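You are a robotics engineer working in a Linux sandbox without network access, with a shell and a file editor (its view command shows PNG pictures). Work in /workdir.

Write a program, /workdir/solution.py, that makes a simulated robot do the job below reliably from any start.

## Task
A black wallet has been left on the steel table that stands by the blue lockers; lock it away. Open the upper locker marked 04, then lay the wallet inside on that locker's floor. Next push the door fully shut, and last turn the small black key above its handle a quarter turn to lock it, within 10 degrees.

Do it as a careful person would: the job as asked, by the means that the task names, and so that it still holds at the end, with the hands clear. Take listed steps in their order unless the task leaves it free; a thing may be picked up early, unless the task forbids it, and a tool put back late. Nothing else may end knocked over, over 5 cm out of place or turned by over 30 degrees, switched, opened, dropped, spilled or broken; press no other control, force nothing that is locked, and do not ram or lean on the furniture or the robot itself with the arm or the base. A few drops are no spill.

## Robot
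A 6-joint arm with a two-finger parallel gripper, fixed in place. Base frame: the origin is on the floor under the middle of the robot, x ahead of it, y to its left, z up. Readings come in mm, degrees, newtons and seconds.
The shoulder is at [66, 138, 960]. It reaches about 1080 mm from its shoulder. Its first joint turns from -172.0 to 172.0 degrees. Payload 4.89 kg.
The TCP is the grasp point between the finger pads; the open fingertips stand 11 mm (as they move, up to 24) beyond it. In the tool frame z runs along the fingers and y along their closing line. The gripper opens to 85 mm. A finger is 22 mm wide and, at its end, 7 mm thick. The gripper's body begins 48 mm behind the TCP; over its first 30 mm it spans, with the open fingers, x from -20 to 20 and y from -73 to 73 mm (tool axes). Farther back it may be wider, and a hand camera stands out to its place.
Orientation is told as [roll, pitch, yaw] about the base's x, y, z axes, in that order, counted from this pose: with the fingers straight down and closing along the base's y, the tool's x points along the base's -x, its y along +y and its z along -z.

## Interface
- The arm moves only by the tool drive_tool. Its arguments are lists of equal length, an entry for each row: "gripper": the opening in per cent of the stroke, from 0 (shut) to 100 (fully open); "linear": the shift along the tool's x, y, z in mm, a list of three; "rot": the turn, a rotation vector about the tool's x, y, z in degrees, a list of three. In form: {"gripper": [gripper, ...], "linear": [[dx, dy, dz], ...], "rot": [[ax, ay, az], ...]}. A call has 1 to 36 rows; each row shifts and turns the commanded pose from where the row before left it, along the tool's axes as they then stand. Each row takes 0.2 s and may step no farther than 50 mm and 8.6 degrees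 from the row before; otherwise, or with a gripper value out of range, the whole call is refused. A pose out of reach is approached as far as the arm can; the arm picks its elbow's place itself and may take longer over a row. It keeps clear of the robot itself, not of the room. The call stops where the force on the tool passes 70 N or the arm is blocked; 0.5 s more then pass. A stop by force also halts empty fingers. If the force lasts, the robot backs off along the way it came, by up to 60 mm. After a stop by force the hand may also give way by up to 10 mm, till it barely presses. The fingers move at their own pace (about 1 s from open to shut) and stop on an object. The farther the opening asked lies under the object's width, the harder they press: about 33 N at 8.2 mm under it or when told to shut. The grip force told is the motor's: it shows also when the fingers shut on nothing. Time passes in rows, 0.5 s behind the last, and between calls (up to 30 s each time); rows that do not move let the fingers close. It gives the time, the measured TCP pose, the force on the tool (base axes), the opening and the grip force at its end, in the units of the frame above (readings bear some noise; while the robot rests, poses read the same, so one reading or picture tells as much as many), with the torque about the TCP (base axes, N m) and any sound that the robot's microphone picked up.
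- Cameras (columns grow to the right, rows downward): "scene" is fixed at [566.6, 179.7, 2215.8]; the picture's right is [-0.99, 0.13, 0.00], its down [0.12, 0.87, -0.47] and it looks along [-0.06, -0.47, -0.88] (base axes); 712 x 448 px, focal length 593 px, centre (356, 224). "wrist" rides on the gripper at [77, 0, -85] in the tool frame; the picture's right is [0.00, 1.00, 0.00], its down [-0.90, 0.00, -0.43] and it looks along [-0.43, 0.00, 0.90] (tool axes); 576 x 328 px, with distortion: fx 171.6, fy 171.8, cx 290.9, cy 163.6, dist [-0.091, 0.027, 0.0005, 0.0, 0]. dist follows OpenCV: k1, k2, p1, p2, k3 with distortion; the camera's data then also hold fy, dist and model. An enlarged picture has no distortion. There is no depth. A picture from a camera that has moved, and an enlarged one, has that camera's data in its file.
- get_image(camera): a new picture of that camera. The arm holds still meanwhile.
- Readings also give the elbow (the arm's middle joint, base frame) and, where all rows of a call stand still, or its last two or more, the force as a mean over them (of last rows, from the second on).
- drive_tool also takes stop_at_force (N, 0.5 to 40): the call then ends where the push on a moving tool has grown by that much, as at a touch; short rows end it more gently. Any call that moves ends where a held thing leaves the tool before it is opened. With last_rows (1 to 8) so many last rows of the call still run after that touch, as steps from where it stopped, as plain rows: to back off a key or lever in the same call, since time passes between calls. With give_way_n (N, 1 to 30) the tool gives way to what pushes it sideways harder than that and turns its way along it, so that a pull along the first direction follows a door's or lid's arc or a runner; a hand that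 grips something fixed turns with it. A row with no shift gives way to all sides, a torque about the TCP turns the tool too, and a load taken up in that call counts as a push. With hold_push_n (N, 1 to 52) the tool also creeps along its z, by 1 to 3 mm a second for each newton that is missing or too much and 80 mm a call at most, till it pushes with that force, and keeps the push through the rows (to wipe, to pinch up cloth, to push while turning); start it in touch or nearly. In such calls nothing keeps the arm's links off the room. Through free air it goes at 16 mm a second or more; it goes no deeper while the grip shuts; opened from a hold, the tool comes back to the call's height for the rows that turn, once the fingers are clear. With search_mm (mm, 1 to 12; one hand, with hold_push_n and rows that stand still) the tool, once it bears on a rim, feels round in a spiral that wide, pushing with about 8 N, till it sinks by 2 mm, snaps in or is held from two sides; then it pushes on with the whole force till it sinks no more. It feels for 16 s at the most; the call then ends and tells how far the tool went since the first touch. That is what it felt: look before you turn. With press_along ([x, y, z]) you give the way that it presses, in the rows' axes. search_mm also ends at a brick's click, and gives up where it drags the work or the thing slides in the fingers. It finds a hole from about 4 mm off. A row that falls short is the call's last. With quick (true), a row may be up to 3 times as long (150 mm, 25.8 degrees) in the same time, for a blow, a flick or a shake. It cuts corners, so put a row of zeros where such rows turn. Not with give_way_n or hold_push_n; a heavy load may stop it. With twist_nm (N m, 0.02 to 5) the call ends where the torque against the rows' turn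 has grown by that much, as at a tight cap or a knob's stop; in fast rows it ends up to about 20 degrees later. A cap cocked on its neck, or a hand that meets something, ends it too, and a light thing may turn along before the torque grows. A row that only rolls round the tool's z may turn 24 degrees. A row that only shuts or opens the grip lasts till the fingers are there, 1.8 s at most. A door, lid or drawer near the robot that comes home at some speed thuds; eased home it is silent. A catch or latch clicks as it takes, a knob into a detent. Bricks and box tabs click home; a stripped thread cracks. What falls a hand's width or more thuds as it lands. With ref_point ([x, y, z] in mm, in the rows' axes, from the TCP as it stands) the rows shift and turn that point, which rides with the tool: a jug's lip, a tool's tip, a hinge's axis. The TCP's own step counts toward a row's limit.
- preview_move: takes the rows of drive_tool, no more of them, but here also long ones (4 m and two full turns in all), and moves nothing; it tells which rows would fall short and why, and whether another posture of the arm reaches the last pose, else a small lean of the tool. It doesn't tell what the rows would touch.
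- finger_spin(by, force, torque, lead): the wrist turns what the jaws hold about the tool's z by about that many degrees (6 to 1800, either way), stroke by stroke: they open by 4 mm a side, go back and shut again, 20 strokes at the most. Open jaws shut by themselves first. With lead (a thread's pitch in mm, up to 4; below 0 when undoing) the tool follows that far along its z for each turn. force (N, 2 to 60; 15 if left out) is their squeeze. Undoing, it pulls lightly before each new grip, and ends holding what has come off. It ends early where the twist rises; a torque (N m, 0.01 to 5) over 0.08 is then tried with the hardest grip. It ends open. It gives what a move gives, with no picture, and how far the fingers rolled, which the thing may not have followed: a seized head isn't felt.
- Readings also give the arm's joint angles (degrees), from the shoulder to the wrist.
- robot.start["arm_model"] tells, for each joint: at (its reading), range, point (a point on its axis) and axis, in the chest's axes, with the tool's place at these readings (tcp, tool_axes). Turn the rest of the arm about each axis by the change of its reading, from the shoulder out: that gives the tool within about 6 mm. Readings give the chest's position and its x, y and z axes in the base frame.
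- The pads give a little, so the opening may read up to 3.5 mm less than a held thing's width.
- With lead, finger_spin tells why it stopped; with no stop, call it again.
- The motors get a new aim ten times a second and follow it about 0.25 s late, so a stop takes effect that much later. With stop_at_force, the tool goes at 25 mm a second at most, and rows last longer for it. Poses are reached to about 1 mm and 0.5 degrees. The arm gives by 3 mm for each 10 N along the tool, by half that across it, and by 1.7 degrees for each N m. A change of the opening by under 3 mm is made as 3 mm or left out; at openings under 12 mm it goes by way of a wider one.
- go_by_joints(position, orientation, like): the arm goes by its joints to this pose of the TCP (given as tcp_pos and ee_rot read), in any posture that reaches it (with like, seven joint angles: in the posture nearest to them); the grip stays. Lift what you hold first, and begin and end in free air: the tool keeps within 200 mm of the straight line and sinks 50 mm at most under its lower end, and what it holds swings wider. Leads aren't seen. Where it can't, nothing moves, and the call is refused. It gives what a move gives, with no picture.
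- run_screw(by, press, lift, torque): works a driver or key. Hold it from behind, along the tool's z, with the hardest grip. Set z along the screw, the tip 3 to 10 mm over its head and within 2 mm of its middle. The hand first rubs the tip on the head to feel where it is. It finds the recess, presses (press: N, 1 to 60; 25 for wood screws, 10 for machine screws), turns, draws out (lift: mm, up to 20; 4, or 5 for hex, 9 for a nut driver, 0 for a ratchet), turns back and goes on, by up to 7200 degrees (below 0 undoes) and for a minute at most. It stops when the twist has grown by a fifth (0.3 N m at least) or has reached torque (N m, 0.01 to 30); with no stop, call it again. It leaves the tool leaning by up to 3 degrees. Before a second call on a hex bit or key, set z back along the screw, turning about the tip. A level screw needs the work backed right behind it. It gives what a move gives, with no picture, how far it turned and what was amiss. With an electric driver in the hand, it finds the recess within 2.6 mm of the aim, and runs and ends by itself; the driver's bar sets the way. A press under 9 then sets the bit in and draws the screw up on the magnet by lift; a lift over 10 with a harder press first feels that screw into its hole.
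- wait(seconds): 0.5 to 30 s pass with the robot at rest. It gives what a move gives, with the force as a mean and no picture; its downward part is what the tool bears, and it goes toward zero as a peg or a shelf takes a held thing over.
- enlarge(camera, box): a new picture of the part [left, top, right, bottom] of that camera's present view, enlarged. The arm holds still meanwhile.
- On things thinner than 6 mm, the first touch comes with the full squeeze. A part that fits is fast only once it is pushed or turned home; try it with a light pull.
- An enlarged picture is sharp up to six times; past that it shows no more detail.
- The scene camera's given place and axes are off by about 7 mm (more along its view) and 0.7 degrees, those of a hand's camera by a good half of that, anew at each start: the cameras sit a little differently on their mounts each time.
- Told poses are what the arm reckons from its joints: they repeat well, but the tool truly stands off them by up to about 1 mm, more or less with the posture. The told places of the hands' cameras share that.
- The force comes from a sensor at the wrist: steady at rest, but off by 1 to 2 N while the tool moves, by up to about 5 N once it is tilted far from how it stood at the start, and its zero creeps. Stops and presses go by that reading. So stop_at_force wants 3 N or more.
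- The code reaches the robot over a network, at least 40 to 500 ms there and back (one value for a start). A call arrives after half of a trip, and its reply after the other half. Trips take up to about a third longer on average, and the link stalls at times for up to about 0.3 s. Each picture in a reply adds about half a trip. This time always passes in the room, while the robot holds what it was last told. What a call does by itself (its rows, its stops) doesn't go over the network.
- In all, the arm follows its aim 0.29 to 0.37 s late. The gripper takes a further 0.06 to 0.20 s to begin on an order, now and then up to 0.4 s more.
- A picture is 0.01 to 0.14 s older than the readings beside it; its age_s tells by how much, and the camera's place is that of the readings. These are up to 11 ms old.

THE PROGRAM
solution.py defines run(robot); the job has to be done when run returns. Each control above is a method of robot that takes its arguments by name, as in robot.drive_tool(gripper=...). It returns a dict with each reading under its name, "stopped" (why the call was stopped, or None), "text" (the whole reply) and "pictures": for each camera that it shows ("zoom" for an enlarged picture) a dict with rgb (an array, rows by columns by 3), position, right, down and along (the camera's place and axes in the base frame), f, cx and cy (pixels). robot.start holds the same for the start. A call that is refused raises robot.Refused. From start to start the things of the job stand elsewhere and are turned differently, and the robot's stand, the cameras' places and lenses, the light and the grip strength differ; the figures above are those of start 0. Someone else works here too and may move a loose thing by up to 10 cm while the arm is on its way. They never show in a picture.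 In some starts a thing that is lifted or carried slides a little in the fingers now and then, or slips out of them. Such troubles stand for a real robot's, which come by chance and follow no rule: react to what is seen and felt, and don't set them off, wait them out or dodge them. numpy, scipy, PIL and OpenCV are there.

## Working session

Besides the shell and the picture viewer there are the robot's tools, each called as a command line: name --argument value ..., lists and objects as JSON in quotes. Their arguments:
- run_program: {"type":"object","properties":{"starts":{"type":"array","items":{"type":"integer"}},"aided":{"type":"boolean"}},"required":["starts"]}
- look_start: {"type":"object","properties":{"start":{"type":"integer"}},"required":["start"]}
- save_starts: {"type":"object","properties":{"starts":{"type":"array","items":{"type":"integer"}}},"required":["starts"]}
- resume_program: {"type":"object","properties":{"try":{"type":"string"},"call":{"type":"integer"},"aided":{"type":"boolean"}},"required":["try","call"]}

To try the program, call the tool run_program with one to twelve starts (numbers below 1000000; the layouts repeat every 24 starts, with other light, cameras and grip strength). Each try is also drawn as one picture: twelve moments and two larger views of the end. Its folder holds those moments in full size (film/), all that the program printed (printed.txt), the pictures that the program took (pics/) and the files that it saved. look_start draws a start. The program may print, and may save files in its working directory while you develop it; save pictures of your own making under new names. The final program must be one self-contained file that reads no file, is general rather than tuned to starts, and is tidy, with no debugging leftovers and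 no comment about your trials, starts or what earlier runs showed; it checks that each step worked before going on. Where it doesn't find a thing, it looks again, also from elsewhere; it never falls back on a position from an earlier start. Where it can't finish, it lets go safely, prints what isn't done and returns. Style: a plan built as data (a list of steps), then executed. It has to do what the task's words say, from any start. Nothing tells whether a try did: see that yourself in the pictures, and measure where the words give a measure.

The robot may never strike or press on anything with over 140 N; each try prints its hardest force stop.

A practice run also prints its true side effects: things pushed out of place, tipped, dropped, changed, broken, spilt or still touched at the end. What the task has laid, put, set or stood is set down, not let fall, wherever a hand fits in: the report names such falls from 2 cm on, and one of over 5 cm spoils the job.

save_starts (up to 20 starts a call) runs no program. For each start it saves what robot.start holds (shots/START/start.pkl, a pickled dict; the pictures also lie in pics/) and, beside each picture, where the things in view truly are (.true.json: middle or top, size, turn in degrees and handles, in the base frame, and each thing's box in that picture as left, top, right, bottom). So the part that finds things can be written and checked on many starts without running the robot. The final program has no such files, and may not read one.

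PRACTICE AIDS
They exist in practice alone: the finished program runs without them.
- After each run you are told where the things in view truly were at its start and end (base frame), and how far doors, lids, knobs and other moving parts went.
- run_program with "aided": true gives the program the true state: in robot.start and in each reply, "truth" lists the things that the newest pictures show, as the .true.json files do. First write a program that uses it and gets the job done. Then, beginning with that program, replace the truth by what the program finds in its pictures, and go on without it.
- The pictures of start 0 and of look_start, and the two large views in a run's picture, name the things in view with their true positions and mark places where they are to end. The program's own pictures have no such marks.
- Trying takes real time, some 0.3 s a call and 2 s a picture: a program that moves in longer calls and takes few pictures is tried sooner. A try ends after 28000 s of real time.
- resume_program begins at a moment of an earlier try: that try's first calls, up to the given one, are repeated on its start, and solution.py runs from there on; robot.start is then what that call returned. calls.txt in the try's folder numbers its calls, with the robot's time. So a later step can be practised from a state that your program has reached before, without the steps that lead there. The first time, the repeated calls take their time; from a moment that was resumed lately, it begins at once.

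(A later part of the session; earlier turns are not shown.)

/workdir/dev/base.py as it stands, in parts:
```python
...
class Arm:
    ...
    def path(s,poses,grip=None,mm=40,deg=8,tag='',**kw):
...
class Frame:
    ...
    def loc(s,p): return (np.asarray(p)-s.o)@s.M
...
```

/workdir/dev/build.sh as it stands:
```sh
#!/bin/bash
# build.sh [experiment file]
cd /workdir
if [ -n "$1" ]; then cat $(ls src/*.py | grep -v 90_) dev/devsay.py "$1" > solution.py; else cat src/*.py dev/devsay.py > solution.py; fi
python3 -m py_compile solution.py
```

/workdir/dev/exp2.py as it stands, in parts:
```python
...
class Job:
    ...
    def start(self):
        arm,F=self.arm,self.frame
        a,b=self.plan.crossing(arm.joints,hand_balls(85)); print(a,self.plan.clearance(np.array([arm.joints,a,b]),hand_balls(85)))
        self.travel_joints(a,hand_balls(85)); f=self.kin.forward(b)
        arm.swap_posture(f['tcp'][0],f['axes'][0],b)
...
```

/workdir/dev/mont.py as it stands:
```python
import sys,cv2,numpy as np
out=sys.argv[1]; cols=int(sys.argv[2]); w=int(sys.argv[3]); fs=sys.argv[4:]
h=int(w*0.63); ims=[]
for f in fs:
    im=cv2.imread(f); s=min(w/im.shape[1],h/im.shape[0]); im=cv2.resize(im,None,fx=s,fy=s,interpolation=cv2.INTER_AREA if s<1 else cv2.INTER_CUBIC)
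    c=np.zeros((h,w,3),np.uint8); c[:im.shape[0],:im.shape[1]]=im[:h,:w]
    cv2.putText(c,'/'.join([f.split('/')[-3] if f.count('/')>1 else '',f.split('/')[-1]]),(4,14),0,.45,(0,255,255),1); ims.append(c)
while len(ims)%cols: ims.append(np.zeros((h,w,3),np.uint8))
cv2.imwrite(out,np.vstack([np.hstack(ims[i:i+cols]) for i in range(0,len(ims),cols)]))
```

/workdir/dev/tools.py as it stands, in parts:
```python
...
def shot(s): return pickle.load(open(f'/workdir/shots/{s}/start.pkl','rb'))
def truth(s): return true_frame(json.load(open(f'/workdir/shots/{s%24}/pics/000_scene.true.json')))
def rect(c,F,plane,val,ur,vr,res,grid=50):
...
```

```bash
cd /workdir && ls runs/010_start4/pics | grep png | tr '\n' ' '; cd runs/010_start4/pics; python3 /workdir/dev/mont.py /tmp/m1.png 3 576 012_wrist.png 017_wrist.png 021_wrist.png 026_wrist.png 035_wrist.png 039_wrist.png 043_wrist.png 046_wrist.png 052_wrist.png 056_wrist.png 060_wrist.png 071_wrist.png; grep -v TRUTH ../printed.txt | cut -c1-210 | head -90
```

```text
000_scene.png 000_wrist.png 012_wrist.png 017_wrist.png 021_wrist.png 022_scene.png 026_wrist.png 035_wrist.png 036_wrist.png 039_wrist.png 041_zoom.png 043_wrist.png 046_wrist.png 047_zoom.png 052_wrist.png 055_zoom.png 056_wrist.png 058_wrist.png 060_wrist.png 069_wrist.png 071_wrist.png 076_wrist.png 077_scene.png 081_wrist.png 084_wrist.png 088_wrist.png 090_wrist.png 096_wrist.png 098_wrist.png 101_wrist.png 103_wrist.png 105_wrist.png 107_wrist.png 109_wrist.png 111_wrist.png 115_wrist.png 117_wrist.png ## start
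[-50.3432442   -1.66680064  83.76896967  53.5099773   22.
  -6.67501824] [85.20043805 60.         60.        ]
   route 2 14
  3.7 p[-186.0, -8.4, 1311.7] e[95.6, 19.2, -66.3] F[0.5, 0.8, -1.9] T[-0.11, 0.12, 0.06] o85.2/0 q[-50, -2, 84, 53, 22, -7]  
   joint error [-0.1  0.1 -0.2 -0.4  0.  -0.4]
  5.4 p[-99.7, -16.0, 1470.5] e[73.8, -19.2, -66.4] F[0.6, 2.3, -2.7] T[-0.41, 0.11, 0.01] o85.2/0 q[-50, -2, 84, 54, -22, -6] joints 
## pull
   choose pitch=1 tilt=-1 yaw=6 lag=11 room 23 j5s q [-59.0, -16.0, 95.0, -12.0, -71.0, -0.0]
   route 5 20
  11.5 p[-107.6, -231.8, 1338.6] e[5.6, 0.8, 0.1] F[0.8, 2.0, -0.7] T[-0.25, 0.07, 0.03] o45.2/0 q[-58, -16, 95, -12, -71, 0]  
   joint error [ 0.2 -0.2  0.3  0.3 -0.5  0.1]
  13.1 p[-41.4, -226.1, 1337.8] e[6.1, 1.0, 0.1] F[0.4, 1.7, -1.0] T[-0.21, 0.11, 0.01] o45.2/0 q[-55, -6, 88, -10, -74, 0]  
  14.8 p[-41.4, -225.8, 1337.8] e[6.2, 1.0, 0.2] F[0.8, 3.0, -1.1] T[-0.31, 0.44, 0.07] o10.8/36 q[-55, -6, 88, -10, -74, 0]  mean force: [1.88, 1.43, -0.98]
  21.6 p[-189.9, -130.7, 1337.8] e[-28.0, 0.2, 0.1] F[0.7, 0.8, -0.9] T[-0.58, 0.26, 0.35] o11.2/36 q[-12, -3, 85, -8, -150, 0]  
  23.1 p[-189.9, -130.7, 1337.8] e[-27.9, 0.3, -0.4] F[1.1, 2.1, -0.8] T[-0.36, 0.09, 0.09] o44.8/0 q[-12, -3, 85, -9, -150, 0]  mean force: [1.98, 0.69, -1.02]
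  24.1 p[-238.2, -104.4, 1337.9] e[-27.9, -0.3, -0.0] F[0.8, 2.5, -0.7] T[-0.39, 0.07, 0.08] o44.8/0 q[-5, -4, 87, -7, -158, -1]  
## swing
   choose height=1200 pitch=0 tilt=0 first=75 last=100 roll=60 room 29 door ball4 at1 q [-77.0, -16.0, 116.0, 10.0, -28.0, 60.0]
   route 6 39
  33.4 p[-100.7, -301.8, 1131.2] e[15.1, 7.0, 68.4] F[0.8, 0.8, -1.0] T[0.08, 0.09, 0.02] o0.0/29 q[-78, -11, 118, 7, -42, 61]  
  34.6 p[-131.6, -227.9, 1199.8] e[30.2, 0.2, 60.3] F[0.6, 1.2, -1.4] T[0.1, 0.16, 0.02] o0.0/28 q[-76, -16, 116, 10, -28, 60]  
   joint error [ 0.2  0.1 -0.2 -0.5 -0.   0. ]
  35.5 p[-131.0, -230.4, 1199.3] e[29.8, 0.0, 59.9] F[0.6, 1.8, -1.4] T[0.04, 0.21, 0.03] o0.0/29 q[-77, -16, 116, 10, -28, 60]  
  42.8 p[-249.1, -46.3, 1199.1] e[12.0, -0.3, 60.0] F[0.8, 1.3, -1.1] T[0.06, 0.18, 0.02] o0.0/28 q[-18, -20, 119, 9, -105, 60]  
  43.7 p[-246.9, -76.0, 1199.7] e[12.0, 0.0, 60.1] F[0.7, 1.8, -1.0] T[-0.02, 0.26, 0.03] o0.0/29 q[-25, -24, 121, 7, -98, 60]  
## fetch
   choose x=-80 y=-560 z=1060 yaw=-10 pitch=45 room 50 pole ball-21 at0 q [-90.0, 15.0, 86.0, -40.0, -66.0, -27.0]
   route 5 20
  49.0 p[-77.9, -559.6, 1059.4] e[-9.9, 44.9, 0.1] F[0.6, 0.9, 0.0] T[-0.11, -0.09, 0.0] o85.2/0 q[-90, 16, 86, -40, -66, -27]  
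   joint error [ 0.1  0.2 -0.1  0.1  0.2  0. ]
  49.8 p[-80.1, -560.0, 1060.4] e[-9.8, 44.9, 0.1] F[0.6, 0.5, -0.1] T[-0.05, -0.08, 0.01] o85.2/0 q[-91, 15, 86, -40, -66, -27]  
   choose y=-507 yaw=-20 room 30 j3 q [-95.0, 14.0, 154.0, 78.0, -61.0, 90.0]
   choose yaw=0 pitch=42 roll=0 room 38 nozzle ball0 at0 q [-81.0, 45.0, 58.0, -35.0, -64.0, -26.0]
  52.6 p[-80.0, -559.9, 1060.4] e[-9.9, 44.9, 0.1] F[0.6, 0.6, -0.1] T[-0.07, -0.09, 0.02] o0.0/27 q[-91, 15, 86, -40, -66, -27]  mean force: [0.97, 0.03, -0.11]
   route 5 9
  55.3 p[112.8, -573.4, 942.8] e[-0.3, 42.2, -0.1] F[0.2, 0.5, -0.3] T[-0.02, -0.04, -0.01] o0.0/26 q[-81, 45, 58, -35, -64, -26]  
   joint error [ 0.1 -0.   0.1  0.1 -0.3  0.1]
  56.2 p[113.1, -573.8, 944.4] e[0.3, 42.3, 0.0] F[0.4, 0.3, -0.6] T[-0.02, -0.02, -0.01] o0.0/26 q[-81, 45, 57, -36, -64, -26]  
  58.8 p[113.4, -573.7, 922.5] e[0.3, 42.3, -0.1] F[-0.3, 0.3, 1.5] T[0.01, -0.08, -0.0] o0.0/26 q[-81, 46, 59, -33, -64, -26] {'stop_at_force': 4} stopped in row 10: the force on the tool changed by as much as
  63.7 p[-84.1, -508.0, 922.2] e[0.1, 41.7, -0.3] F[4.2, -1.1, 9.6] T[-0.02, 0.02, 0.01] o0.0/26 q[-90, 20, 103, -18, -58, -34] {'hold_push_n': 7, 'press_along': [-0.7396310949786098, -0.0011746278304331503, 0.
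  64.8 p[-84.1, -507.4, 954.6] e[0.4, 42.1, 0.3] F[0.4, 0.7, -0.4] T[-0.08, -0.03, -0.01] o0.0/26 q[-90, 18, 101, -24, -58, -34]  
   route 8 30
  71.9 p[-189.6, -463.4, 889.1] e[-20.5, -0.2, 89.8] F[0.5, 2.1, -0.6] T[0.06, 0.32, 0.06] o50.4/0 q[-95, 14, 154, 79, -61, 90]  
   joint error [-0.1  0.2  0.1  0.7 -0.1 -0.1]
  74.1 p[-119.3, -489.2, 889.0] e[-20.5, 0.1, 90.0] F[0.3, 2.4, -0.9] T[0.1, 0.36, 0.05] o50.4/0 q[-86, 20, 141, 71, -69, 90]  
  75.8 p[-118.9, -489.8, 889.0] e[-20.5, 0.1, 90.0] F[0.4, 2.6, -0.8] T[0.12, 0.37, 0.05] o17.2/36 q[-87, 20, 141, 71, -69, 90]  mean force: [2.0, 1.51, -0.73]
  77.8 p[-119.7, -490.0, 964.0] e[-20.5, 0.3, 90.0] F[0.6, 2.2, -1.9] T[0.09, 0.35, 0.07] o17.2/35 q[-87, 6, 138, 54, -69, 90]  
held [ 0.37333824  0.72928592 51.70472668]
## lay
   choose y=-135 yaw=0 side=-10 high=0 swing=0 room 22 lowlk ball8 at3 q [-35.0, 6.0, 137.0, 53.0, -100.0, 90.0]
   route 6 21
  83.8 p[-145.5, -144.7, 968.8] e[0.0, -0.1, 89.9] F[0.8, 0.9, -2.1] T[0.13, 0.12, 0.05] o17.2/36 q[-35, 6, 137, 53, -100, 90]  
   joint error [ 0.   0.   0.1  0.2 -0.  -0.1]
  85.5 p[-26.7, -135.5, 969.0] e[0.0, 0.0, 89.9] F[0.4, 2.0, -1.9] T[0.08, 0.27, 0.02] o17.2/35 q[-37, 18, 120, 49, -98, 90]  
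  86.3 p[-27.5, -134.6, 968.7] e[0.0, -0.1, 89.9] F[0.6, 1.8, -1.9] T[0.08, 0.25, 0.03] o17.2/36 q[-36, 18, 120, 49, -99, 90]  
  90.2 p[-27.2, -134.6, 943.8] e[-0.0, -0.3, 90.0] F[0.9, 1.8, -0.2] T[0.03, 0.21, 0.03] o17.2/36 q[-36, 22, 121, 53, -99, 90] {'stop_at_force': 3} stopped in row 16: the force on the tool changed by as much as
  91.8 p[-27.2, -134.6, 943.8] e[-0.0, -0.3, 90.0] F[0.9, 1.8, -0.6] T[0.06, 0.23, 0.03] o45.2/0 q[-36, 22, 121, 53, -99, 90]  mean force: [1.86, 0.62, -0.53]
  93.4 p[-82.7, -134.6, 943.8] e[-0.0, -0.3, 90.0] F[1.1, 1.9, -1.2] T[0.15, 0.25, 0.05] o45.2/0 q[-35, 16, 129, 56, -100, 90]  
   choose yaw=10 pitch=23 roll=2 room 30 rwall ball-10 at6 q [-43.0, 18.0, 100.0, 5.0, -83.0, -1.0]
  95.4 p[-82.6, -134.6, 943.7] e[-0.0, -0.3, 90.0] F[1.3, 2.0, -1.2] T[0.16, 0.25, 0.06] o0.0/28 q[-35, 17, 129, 56, -100, 90]  mean force: [2.22, 0.59, -1.26]
   route 7 24
  101.4 p[14.8, -137.0, 994.3] e[9.8, 22.7, 2.5] F[0.8, 1.0, -0.5] T[-0.06, -0.03, 0.02] o0.0/28 q[-43, 18, 100, 5, -83, 0]  
   joint error [-0.  -0.1  0.1  0.1 -0.   0. ]
  104.0 p[15.3, -137.0, 972.7] e[9.8, 22.6, 2.6] F[0.7, 1.0, 0.8] T[-0.08, -0.07, 0.0] o0.0/29 q[-43, 20, 102, 8, -83, 0] {'stop_at_force': 4} stopped in row 10: the force on the tool changed by as much as was 
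  106.5 p[103.9, -131.9, 972.5] e[9.8, 22.2, 2.5] F[-1.5, 1.9, 7.8] T[-0.05, 0.12, 0.01] o0.0/28 q[-43, 30, 86, 4, -83, 0] {'hold_push_n': 7, 'press_along': [-0.9225380894562462, 0.04167760393408759, 0.38364886
  107.5 p[105.0, -131.9, 1003.1] e[9.9, 22.9, 2.7] F[0.8, 0.8, -1.1] T[-0.07, 0.06, 0.01] o0.0/28 q[-43, 29, 83, -2, -83, 0]  
   choose x=-20 y=-140 z=1030 yaw=0 pitch=25 room 43 door ball5 at0 q [-38.0, 14.0, 99.0, -3.0, -97.0, 3.0]
   route 2 4
  109.2 p[-20.3, -140.1, 1030.6] e[0.1, 24.7, -0.3] F[0.7, 0.3, -0.5] T[-0.0, -0.02, 0.02] o85.2/0 q[-38, 13, 99, -2, -96, 3]  
   joint error [-0.1 -0.2  0.4  0.4  0.2 -0.4]
## shut
   choose height=1182 pitch=-2 end_pitch=1 first=73 last=1 roll=8 room 26 j5s q [8.0, 7.0, 101.0, 23.0, -158.0, 3.0]
  112.6 p[-19.8, -140.1, 1030.4] e[0.1, 24.8, -0.3] F[0.9, 0.5, -0.7] T[-0.02, 0.01, 0.02] o0.0/29 q[-38, 13, 99, -2, -96, 3]  mean force: [0.98, -0.17, -0.6]
   route 9 43
  121.2 p[-330.8, 151.5, 996.9] e[18.6, 20.9, -13.4] F[0.0, 1.0, -1.1] T[-0.1, 0.06, 0.0] o0.0/29 q[13, 14, 107, 4, -127, 3]  
  123.3 p[-249.6, 40.9, 1175.2] e[-14.8, -2.1, 8.0] F[0.9, 2.6, -1.3] T[-0.38, 0.21, 0.03] o0.0/29 q[8, 7, 100, 23, -158, 3]  
   joint error [ 0.1  0.2 -0.3 -0.3 -0.3  0.2]
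  131.4 p[-150.6, -179.5, 1178.5] e[-4.9, -0.3, 8.0] F[0.4, 2.8, -1.1] T[-0.33, 0.16, 0.04] o0.0/29 q[-38, -16, 119, 14, -102, 8]  
  134.9 p[-51.1, -221.7, 1180.5] e[-0.5, 0.5, 7.9] F[0.4, 2.1, -1.3] T[-0.26, 0.19, 0.02] o0.0/29 q[-50, -6, 111, 14, -86, 8]  heard: click
  139.4 p[-24.5, -227.1, 1181.4] e[1.0, 1.1, 7.9] F[-0.1, 1.7, -1.1] T[-0.23, 0.22, 0.03] o0.0/29 q[-51, -2, 107, 13, -83, 8] {'stop_at_force': 15} stopped in row 17: the force on the tool changed by as much as
  141.4 p[-24.4, -226.9, 1181.3] e[0.8, 0.9, 7.9] F[-20.7, 0.5, -1.3] T[-0.35, 0.43, 0.02] o0.0/29 q[-51, -2, 107, 14, -83, 8] {'hold_push_n': 20, 'press_along': [0.02177146959667791, 0.014200095929470354, 0.99
gap [-0.37951815  0.86601366  0.21826313]
  142.4 p[-66.8, -227.7, 1179.8] e[1.4, 0.9, 7.9] F[1.1, 1.5, -0.7] T[-0.18, 0.09, 0.05] o0.0/29 q[-52, -9, 113, 13, -81, 8]  
  143.3 p[-73.8, -227.8, 1182.0] e[0.8, 0.9, 7.9] F[1.1, 2.1, -1.3] T[-0.26, 0.19, 0.05] o0.0/28 q[-52, -10, 113, 13, -82, 8]  
## lock
   route 4 12
  146.7 p[-87.1, -226.4, 1442.3] e[-0.0, -0.3, 0.2] F[0.4, 2.3, -1.6] T[-0.34, 0.2, 0.04] o34.8/0 q[-52, -8, 74, -24, -83, 0]  
   joint error [-0.2 -0.3  0.4  0.3  0.2  0.2]
  148.7 p[-36.3, -225.6, 1441.1] e[-0.0, 0.1, -0.2] F[0.6, 1.7, -1.0] T[-0.23, 0.14, 0.04] o34.8/0 q[-50, -2, 68, -24, -84, 0]  
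```

View /tmp/m1.png

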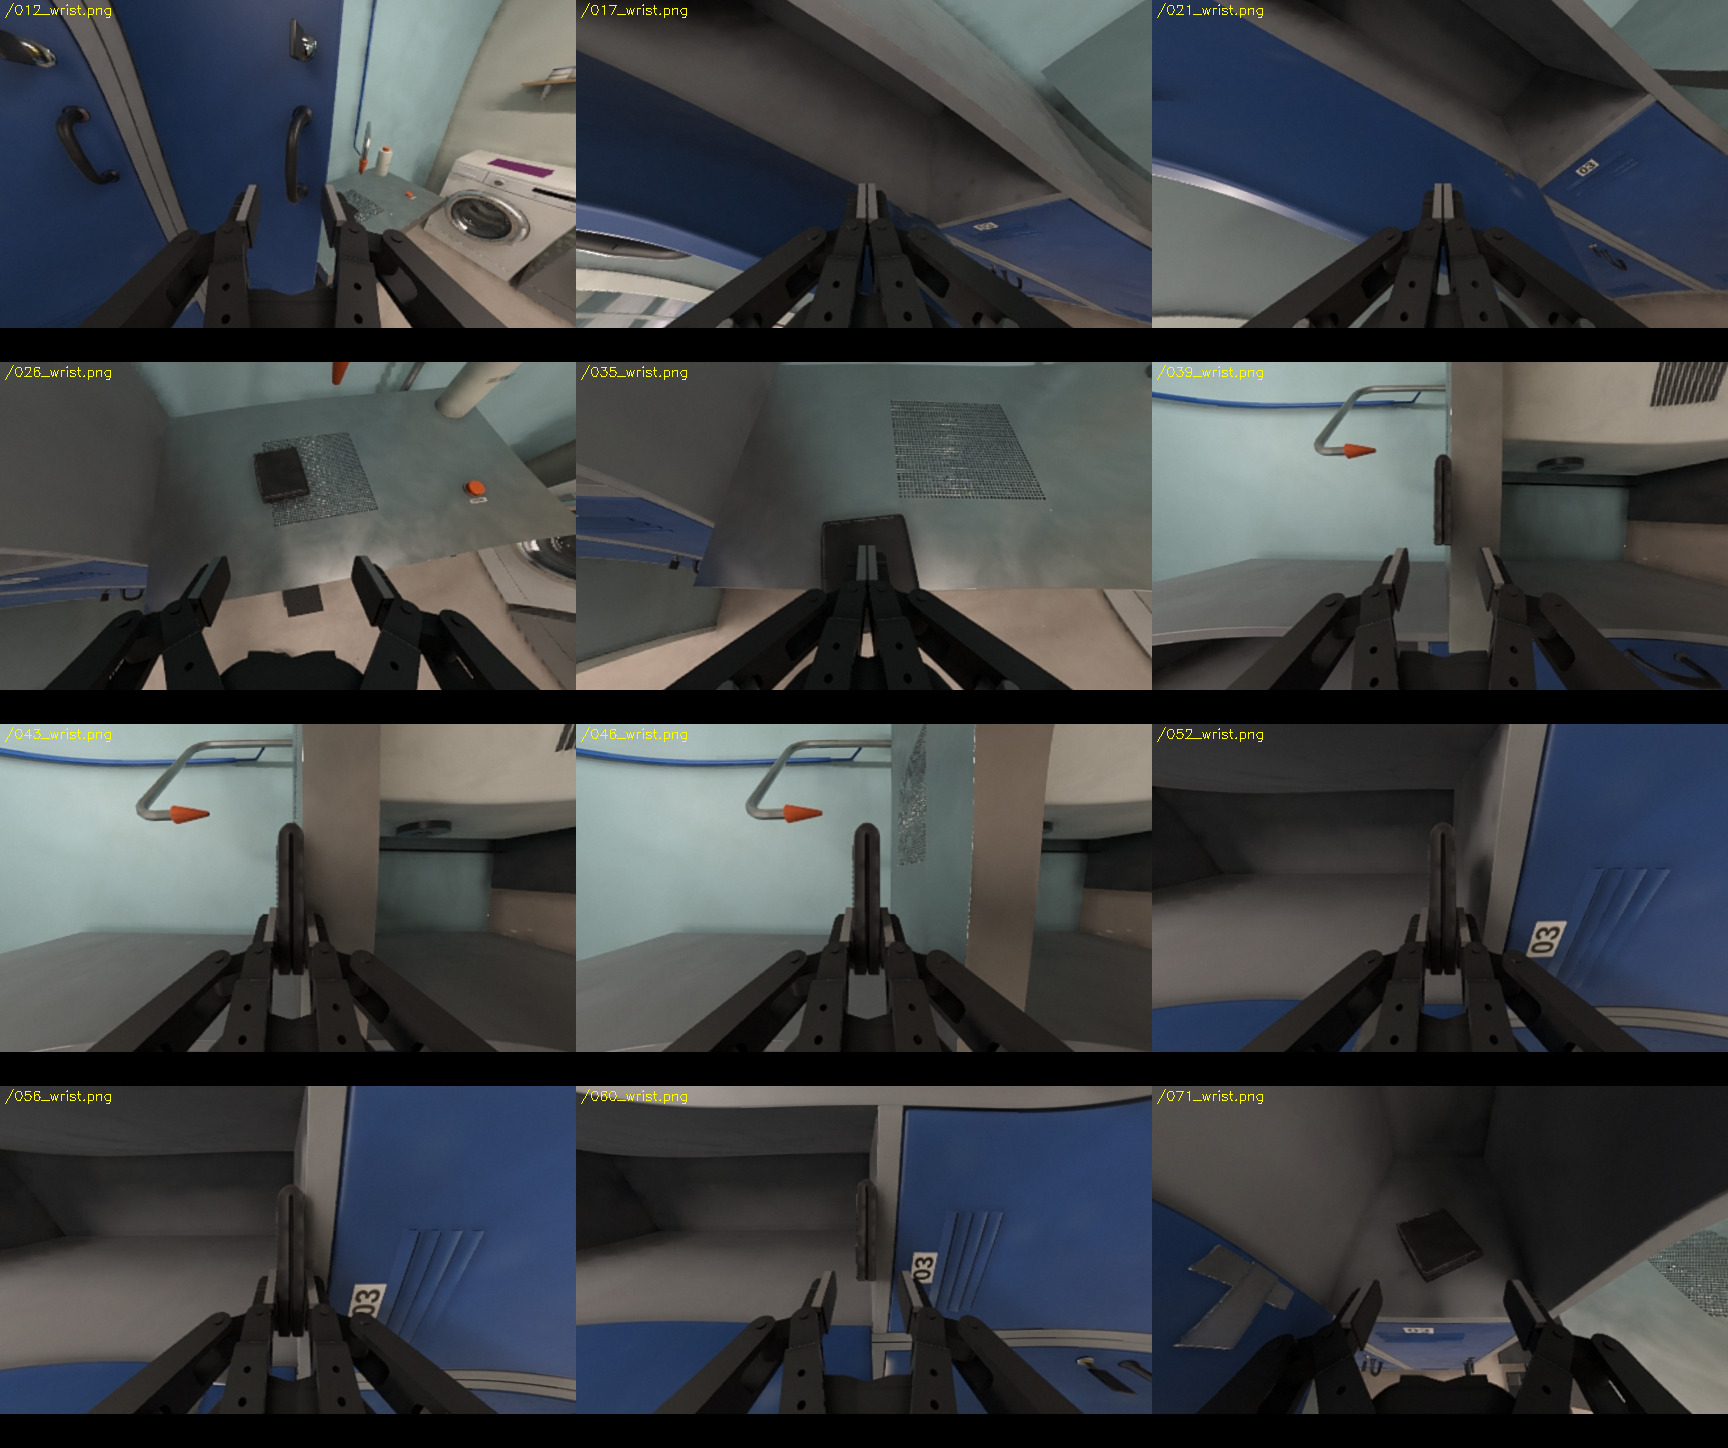

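```bash
cd /workdir && python3 dev/mont.py /tmp/m1.png 4 450 $(for s in 0 1 2 3 5 6 7 9 12 16 20 21; do echo shots/$s/pics/000_scene.png shots/$s/pics/000_wrist.png; done)
```

```text
(no output)
```

View /tmp/m1.png

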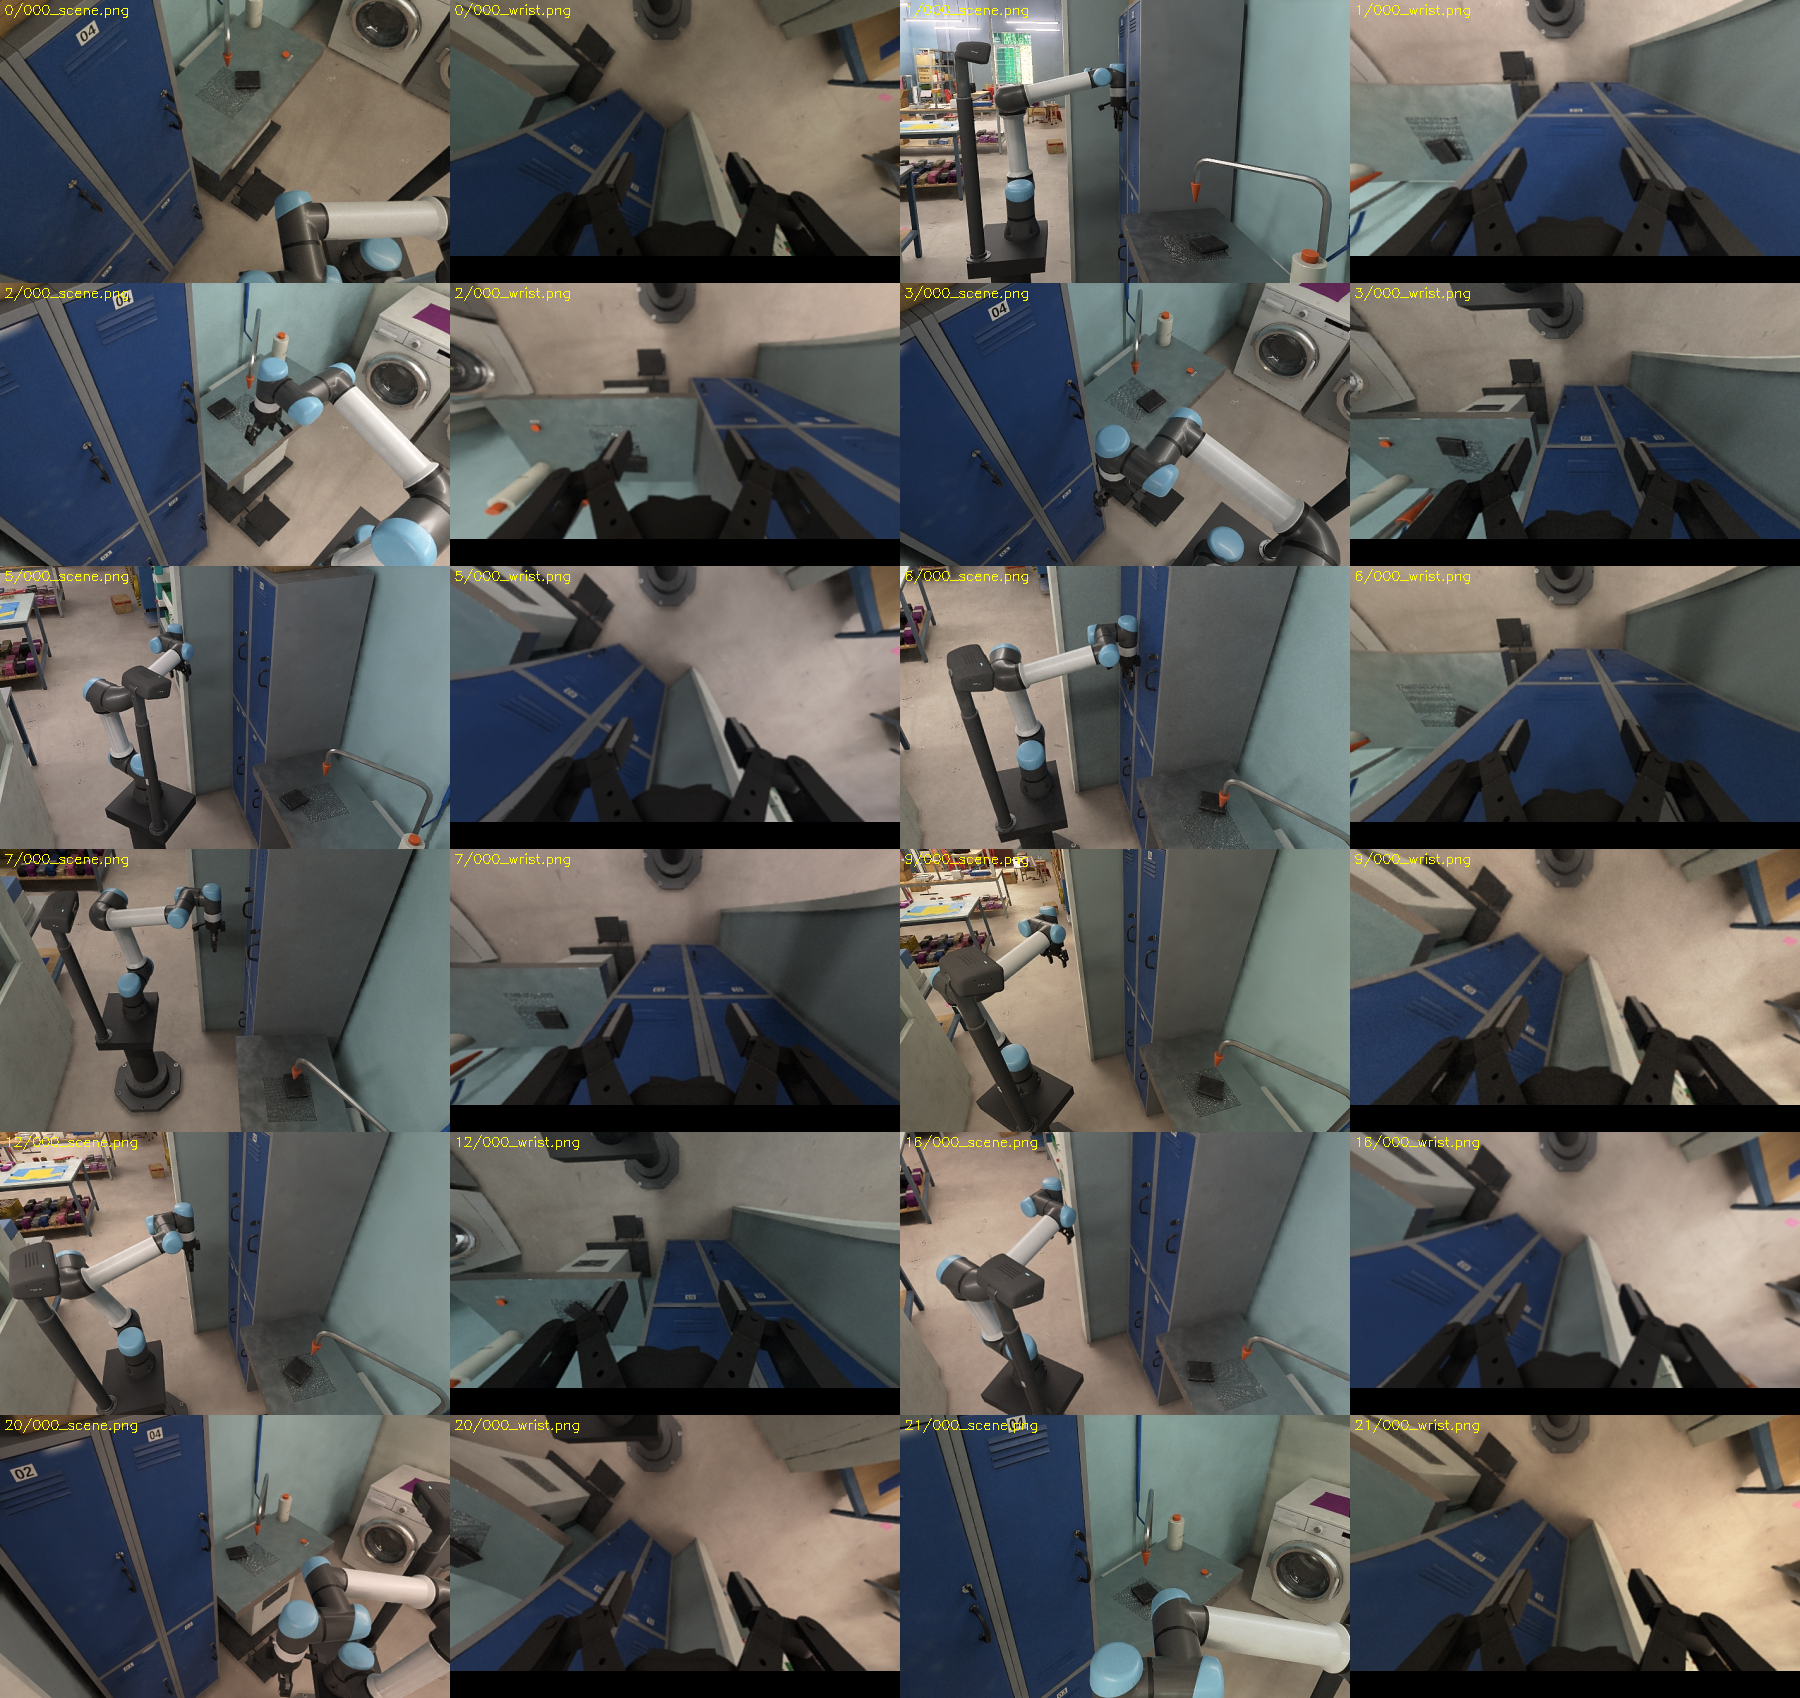

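```bash
cd /workdir && dev/build.sh dev/exp2.py && (python3 dev/dry.py 1 6 7 > /tmp/d1.txt & python3 dev/dry.py 2 20 3 > /tmp/d2.txt; wait); cat /tmp/d1.txt /tmp/d2.txt | cut -c1-170; python3 -c "
import pickle;s=pickle.load(open('/workdir/shots/0/start.pkl','rb'));print(s['arm_model']['range']); print({k:v for k,v in s['pictures']['wrist'].items() if k!='rgb'})"
```

```text
===== 1 14s 575 rows 
 | route 2 14
   pull  pitch=6 tilt=8 yaw=7 lag=11 room 22 j5s | route 5 21
   swing  height=1297 pitch=-28 tilt=-12 first=79 last=146 roll=32 room 27 door ball3 at3 | route 7 52
   fetch  x=-80 y=-560 z=1060 yaw=-10 pitch=45 room 57 self | route 3 35
   fetch  y=-645 yaw=-24 room 30 pole ball-11 at0   fetch  yaw=-28 pitch=31 roll=-38 room 30 nozzle ball-1 at0 | route 3 9
 | route 8 33
   lay  y=-134 yaw=-1 side=-12 high=0 swing=-4 room 22 lowlk ball9 at2 | route 8 28
   lay  yaw=6 pitch=26 roll=4 room 31 rwall ball-10 at6 | route 9 24
   lay  x=-20 y=-140 z=1030 yaw=0 pitch=25 room 43 door ball5 at0 | route 2 4
   shut  height=1317 pitch=-2 end_pitch=-0 first=82 last=-6 roll=1 room 25 j5s | route 7 47
 | route 4 8
 | route 7 21

===== 6 17s 426 rows FAILED there is no free path for the arm
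 | route 2 14
   pull  pitch=5 tilt=6 yaw=2 lag=3 room 23 j5s | route 5 21
   swing  height=1285 pitch=-14 tilt=-8 first=91 last=141 roll=47 room 27 reach | route 9 62
   fetch  x=-80 y=-560 z=1060 yaw=-10 pitch=45 room 45 j4 | route 2 37
   fetch  y=-547 yaw=-23 room 30 j5s   fetch  yaw=-1 pitch=42 roll=2 room 32 nozzle ball-8 at0 | route 2 8
 | route 6 33
   lay  y=-134 yaw=-3 side=-31 high=53 swing=-22 room 22 lowlk ball6 at5 | route 6 21
   lay  yaw=-1 pitch=32 roll=-9 room 30 rwall ball-12 at6 | route 8 25
   lay  x=-20 y=-140 z=1030 yaw=0 pitch=25 room 43 door ball5 at0 | route 2 5
   shut  height=1000 pitch=22 end_pitch=5 first=60 last=-16 roll=51 room 26 door ball-11 at3
===== 7 10s 584 rows 
 | route 2 14
   pull  pitch=0 tilt=0 yaw=0 lag=0 room 32 handle ball3 at5 | route 4 15
   swing  height=1247 pitch=-19 tilt=-7 first=70 last=102 roll=55 room 26 cam ball5 at10 | route 10 41
   fetch  x=-84 y=-542 z=1054 yaw=-15 pitch=44 room 47 j4 | route 2 34
   fetch  y=-436 yaw=-8 room 30 j5s   fetch  yaw=-22 pitch=34 roll=1 room 31 nozzle ball0 at0 | route 2 8
 | route 7 26
   lay  y=-135 yaw=0 side=-10 high=0 swing=0 room 22 lowlk ball7 at4 | route 8 15
   lay  yaw=-4 pitch=36 roll=-1 room 30 rwall ball-12 at6 | route 5 23
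   lay  x=-20 y=-140 z=1030 yaw=0 pitch=25 room 43 door ball5 at0 | route 2 6
   shut  height=1178 pitch=-5 end_pitch=2 first=68 last=-0 roll=-1 room 26 pole ball-21 at0 | route 9 72
 | route 6 12
 | route 7 23

===== 2 9s 539 rows 
 | route 2 14
   pull  pitch=4 tilt=2 yaw=8 lag=21 room 22 j5s | route 7 23
   swing  height=1200 pitch=0 tilt=0 first=75 last=100 roll=60 room 29 door ball4 at1 | route 6 48
   fetch  x=-80 y=-560 z=1060 yaw=-10 pitch=45 room 71 self | route 3 17
   fetch  y=-420 yaw=-12 room 30 j3   fetch  yaw=-7 pitch=32 roll=4 room 30 nozzle ball-10 at0 | route 5 11
 | route 8 26
   lay  y=-135 yaw=0 side=-10 high=0 swing=0 room 22 lowlk ball9 at2 | route 7 17
   lay  yaw=16 pitch=22 roll=4 room 11 rwall ball-10 at6 | route 8 22
   lay  x=-20 y=-140 z=1030 yaw=0 pitch=25 room 43 door ball5 at0 | route 2 5
   shut  height=1162 pitch=-2 end_pitch=-0 first=82 last=-0 roll=21 room 26 j5s | route 6 28
 | route 9 13
 | route 6 21

===== 20 8s 532 rows 
 | route 2 14
   pull  pitch=-8 tilt=-8 yaw=8 lag=19 room 22 j5s | route 3 17
   swing  height=1200 pitch=0 tilt=0 first=75 last=100 roll=60 room 29 door ball4 at1 | route 7 32
   fetch  x=-80 y=-560 z=1060 yaw=-10 pitch=45 room 71 self | route 3 18
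   fetch  y=-420 yaw=-16 room 30 j3   fetch  yaw=-12 pitch=34 roll=-2 room 30 nozzle ball-10 at1 | route 6 21
 | route 9 23
   lay  y=-135 yaw=0 side=-10 high=0 swing=0 room 22 lowlk ball7 at4 | route 5 19
   lay  yaw=15 pitch=22 roll=-12 room 9 rwall ball-10 at6 | route 8 24
   lay  x=-20 y=-140 z=1030 yaw=0 pitch=25 room 42 door ball-8 at0 | route 2 5
   shut  height=1181 pitch=-3 end_pitch=-0 first=85 last=-1 roll=-14 room 25 j5s | route 6 35
 | route 6 12
 | route 3 21

===== 3 10s 545 rows 
 | route 2 14
   pull  pitch=1 tilt=2 yaw=7 lag=15 room 22 j5s | route 9 19
   swing  height=1254 pitch=1 tilt=2 first=60 last=102 roll=78 room 26 reach | route 8 61
   fetch  x=-80 y=-560 z=1060 yaw=-10 pitch=45 room 62 self | route 3 25
   fetch  y=-586 yaw=-14 room 31 j3   fetch  yaw=0 pitch=42 roll=0 room 60 table ball4 at2 | route 2 7
 | route 6 31
   lay  y=-135 yaw=0 side=-10 high=0 swing=0 room 22 lowlk ball9 at2 | route 7 23
   lay  yaw=10 pitch=23 roll=9 room 29 rwall ball-10 at7 | route 8 22
   lay  x=-20 y=-140 z=1030 yaw=0 pitch=25 room 43 door ball5 at0 | route 2 4
   shut  height=1088 pitch=13 end_pitch=1 first=76 last=-3 roll=11 room 27 pole ball-21 at7 | route 9 26
 | route 6 14
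 | route 3 21

[[-170.0, 170.0], [-95.0, 112.0], [0.0, 0.0], [2.0, 164.0], [-66.0, 273.0], [-170.0, 170.0], [-175.0, 175.0]]
{'position': array([ 433.7,  114.7, 1314.5]), 'right': array([-6.e-04,  1.e+00,  3.e-04]), 'down': array([9.030e-01, 4.000e-04, 4.298e-01]), 'along': array([ 4.298e-01,  5.000e-04, -9.030e-01]), 'f': 171.6, 'cx': 290.9, 'cy': 163.6, 'fy': 171.8, 'dist': array([-0.091 ,  0.027 ,  0.0005,  0.    ,  0.    ]), 'model': 'radial', 'age_s': 0.025}
```

```bash
cd /workdir && python3 - <<'E'
import sys; sys.path.insert(0,'dev')
from tools import *
F,T=truth(4)
for k,v in T.items(): print(k,{a:b for a,b in v.items() if a not in('name','box')})
t=[v for k,v in T.items() if 'floor' in k][0]; print(F.loc(np.array(t['top'])))
ims=[]
for s,cam in ((12,'wrist'),(7,'wrist'),(20,'scene'),(5,'scene')):
    F,T=truth(s); c=shot(s)['pictures'][cam]
    ims.append(rect(c,F,'x',0,(400,-380),(1900,-50),2.2,100))
cv2.imwrite('/tmp/m1.png',np.hstack(ims))
E
```

```text
top right locker door {'centre': [656.0, -317.0, 1357.0], 'handles': [[553.0, -352.0, 1338.0]], 'moves': 'turns', 'axis': [0.0, 0.0, -1.0], 'pivot': [741.0, -221.0, 1358.0], 'now': 0.0, 'shut_open': [0.0, 105.0]}
wallet {'centre': [423.0, -714.0, 889.0], 'size': [110.0, 92.0, 18.0], 'yaw': -42.0, 'tilt': 0, 'foot_top_z': [880.0, 898.0]}
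top right locker key {'centre': [584.0, -383.0, 1437.0], 'handles': [[562.0, -361.0, 1442.0]], 'moves': 'turns', 'axis': [-0.71, 0.71, 0.0], 'pivot': [581.0, -380.0, 1442.0], 'now': 0.0, 'shut_open': [90.0, 0.0]}
top left locker door {'centre': [868.0, -105.0, 1357.0], 'handles': [[765.0, -140.0, 1338.0]], 'moves': 'turns', 'axis': [0.0, 0.0, -1.0], 'pivot': [953.0, -8.0, 1358.0], 'now': 0.0, 'shut_open': [0.0, 105.0]}
top left locker key {'centre': [796.0, -171.0, 1437.0], 'handles': [[774.0, -149.0, 1442.0]], 'moves': 'turns', 'axis': [-0.71, 0.71, 0.0], 'pivot': [793.0, -168.0, 1442.0], 'now': 0.0, 'shut_open': [90.0, 0.0]}Traceback (most recent call last):
  File "<stdin>", line 5, in <module>
IndexError: list index out of range
```

View /tmp/m1.png

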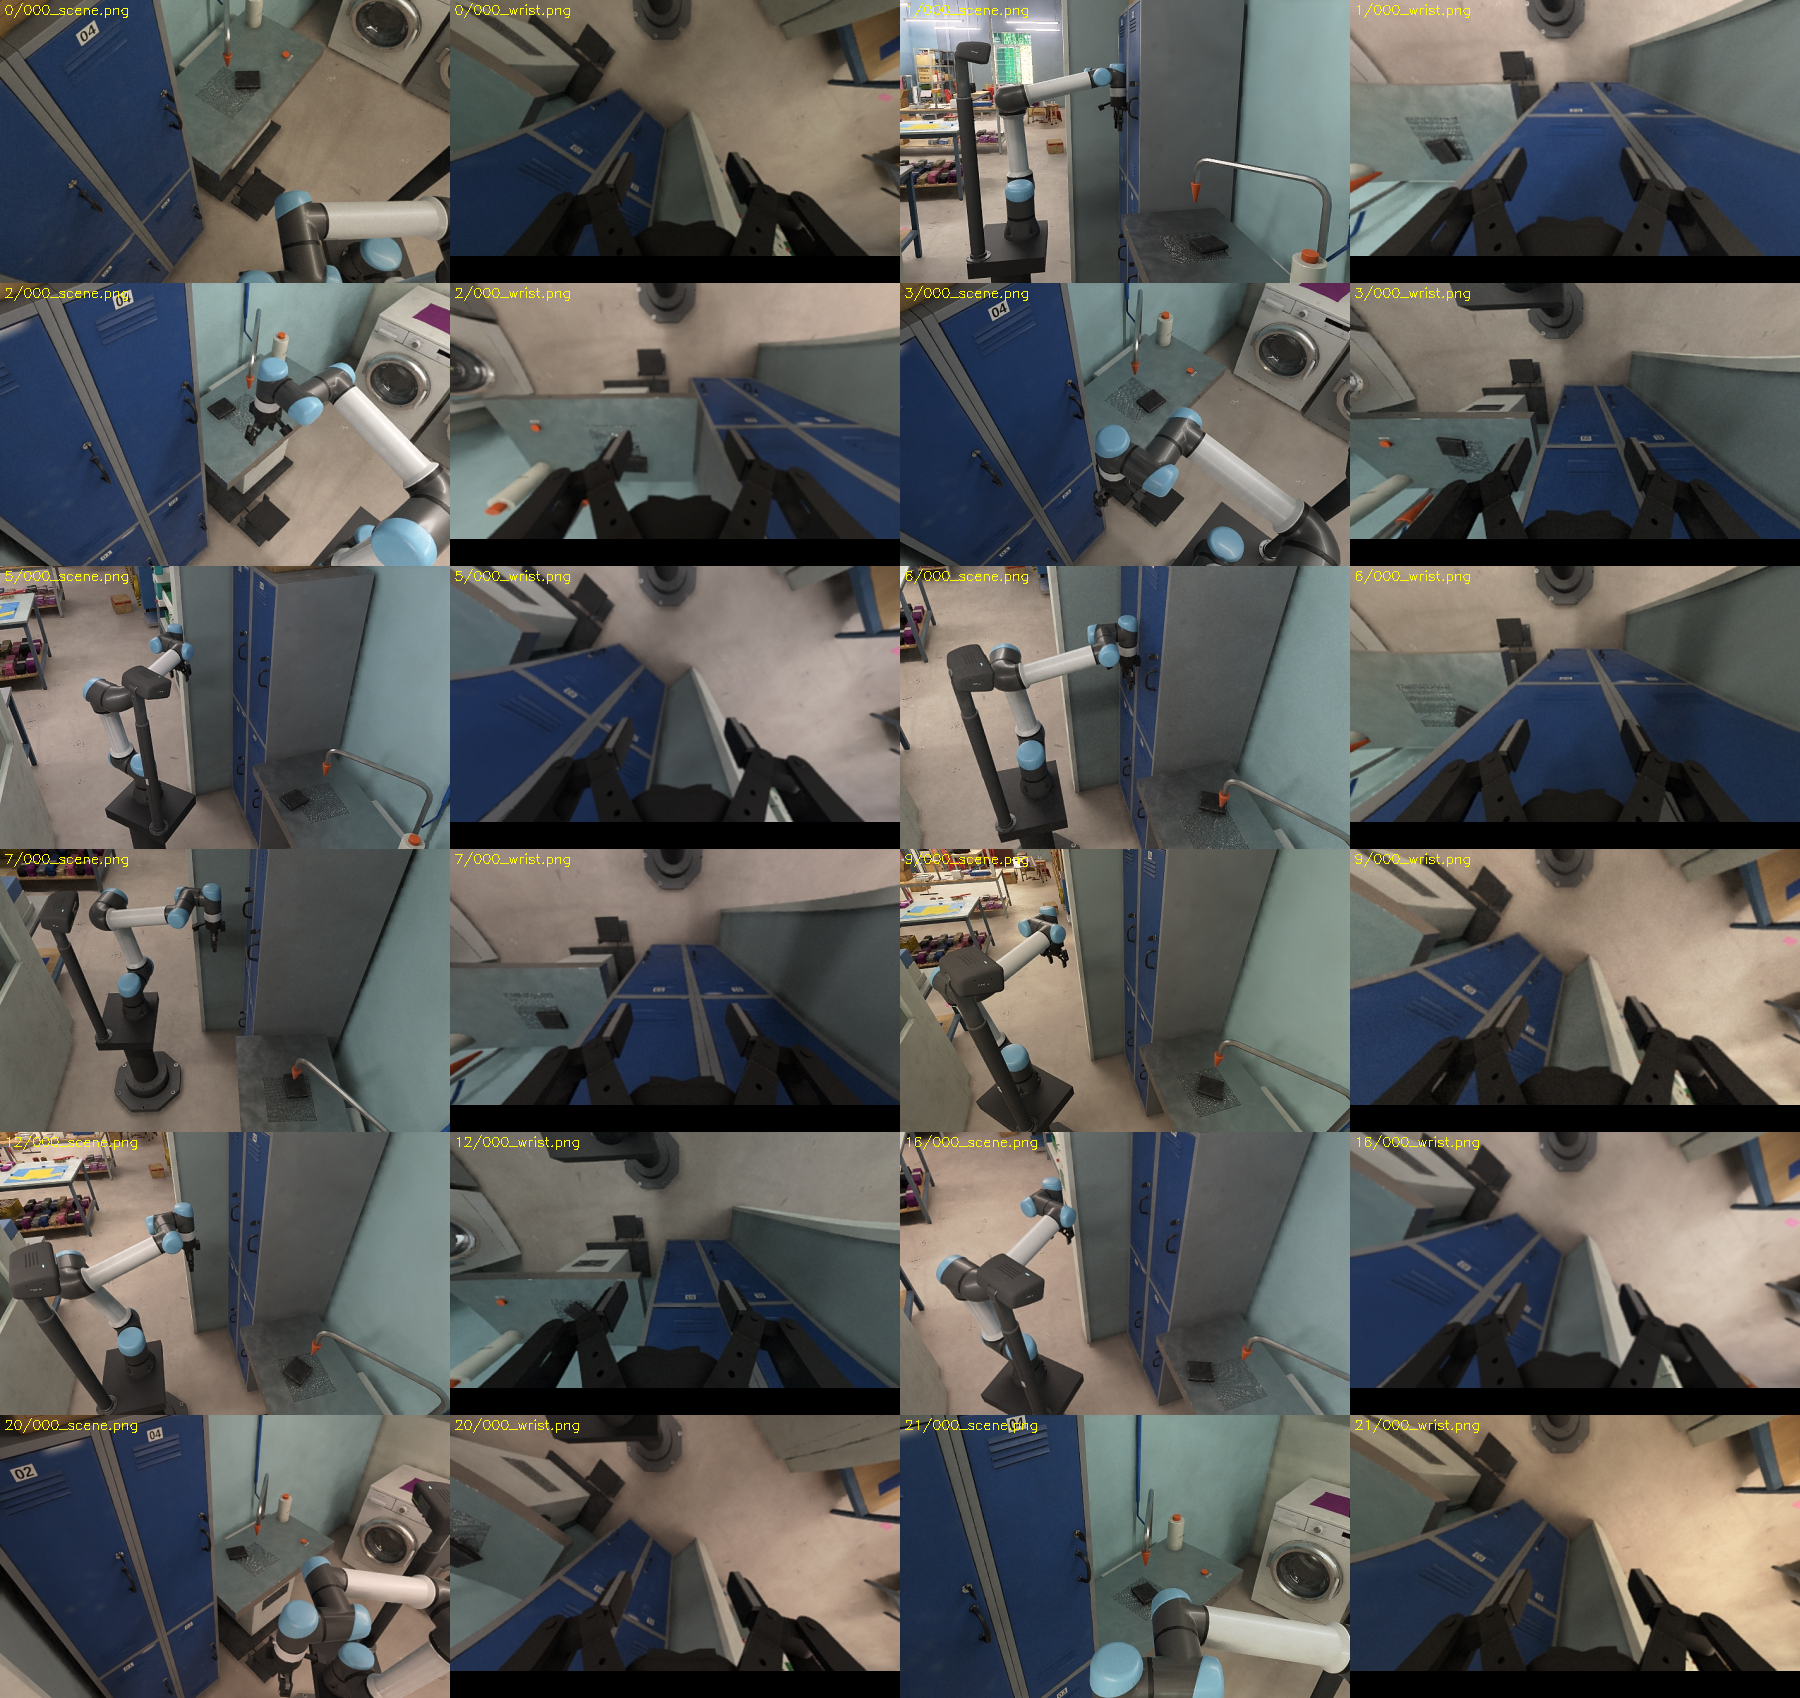

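```bash
cd /workdir && python3 - <<'E'
import sys; sys.path.insert(0,'dev')
from tools import *
for s in range(24):
    F,T=truth(s)
    t=[v for k,v in T.items() if 'floor' in k]
    if t: print(s,t[0],F.loc(np.array(t[0]['top']))); break
ims=[]
for s,cam in ((12,'wrist'),(7,'wrist'),(20,'scene'),(5,'scene')):
    F,T=truth(s); c=shot(s)['pictures'][cam]
    ims.append(rect(c,F,'x',0,(400,-380),(1900,-50),2.8,100))
cv2.imwrite('/tmp/m2.png',np.hstack(ims))
E
grep -h -i floor runs/010_start4/*.txt | head -3 | cut -c1-300; grep -l floor runs/010_start4/pics/*.json | head -2
```

```text
(no output)
```

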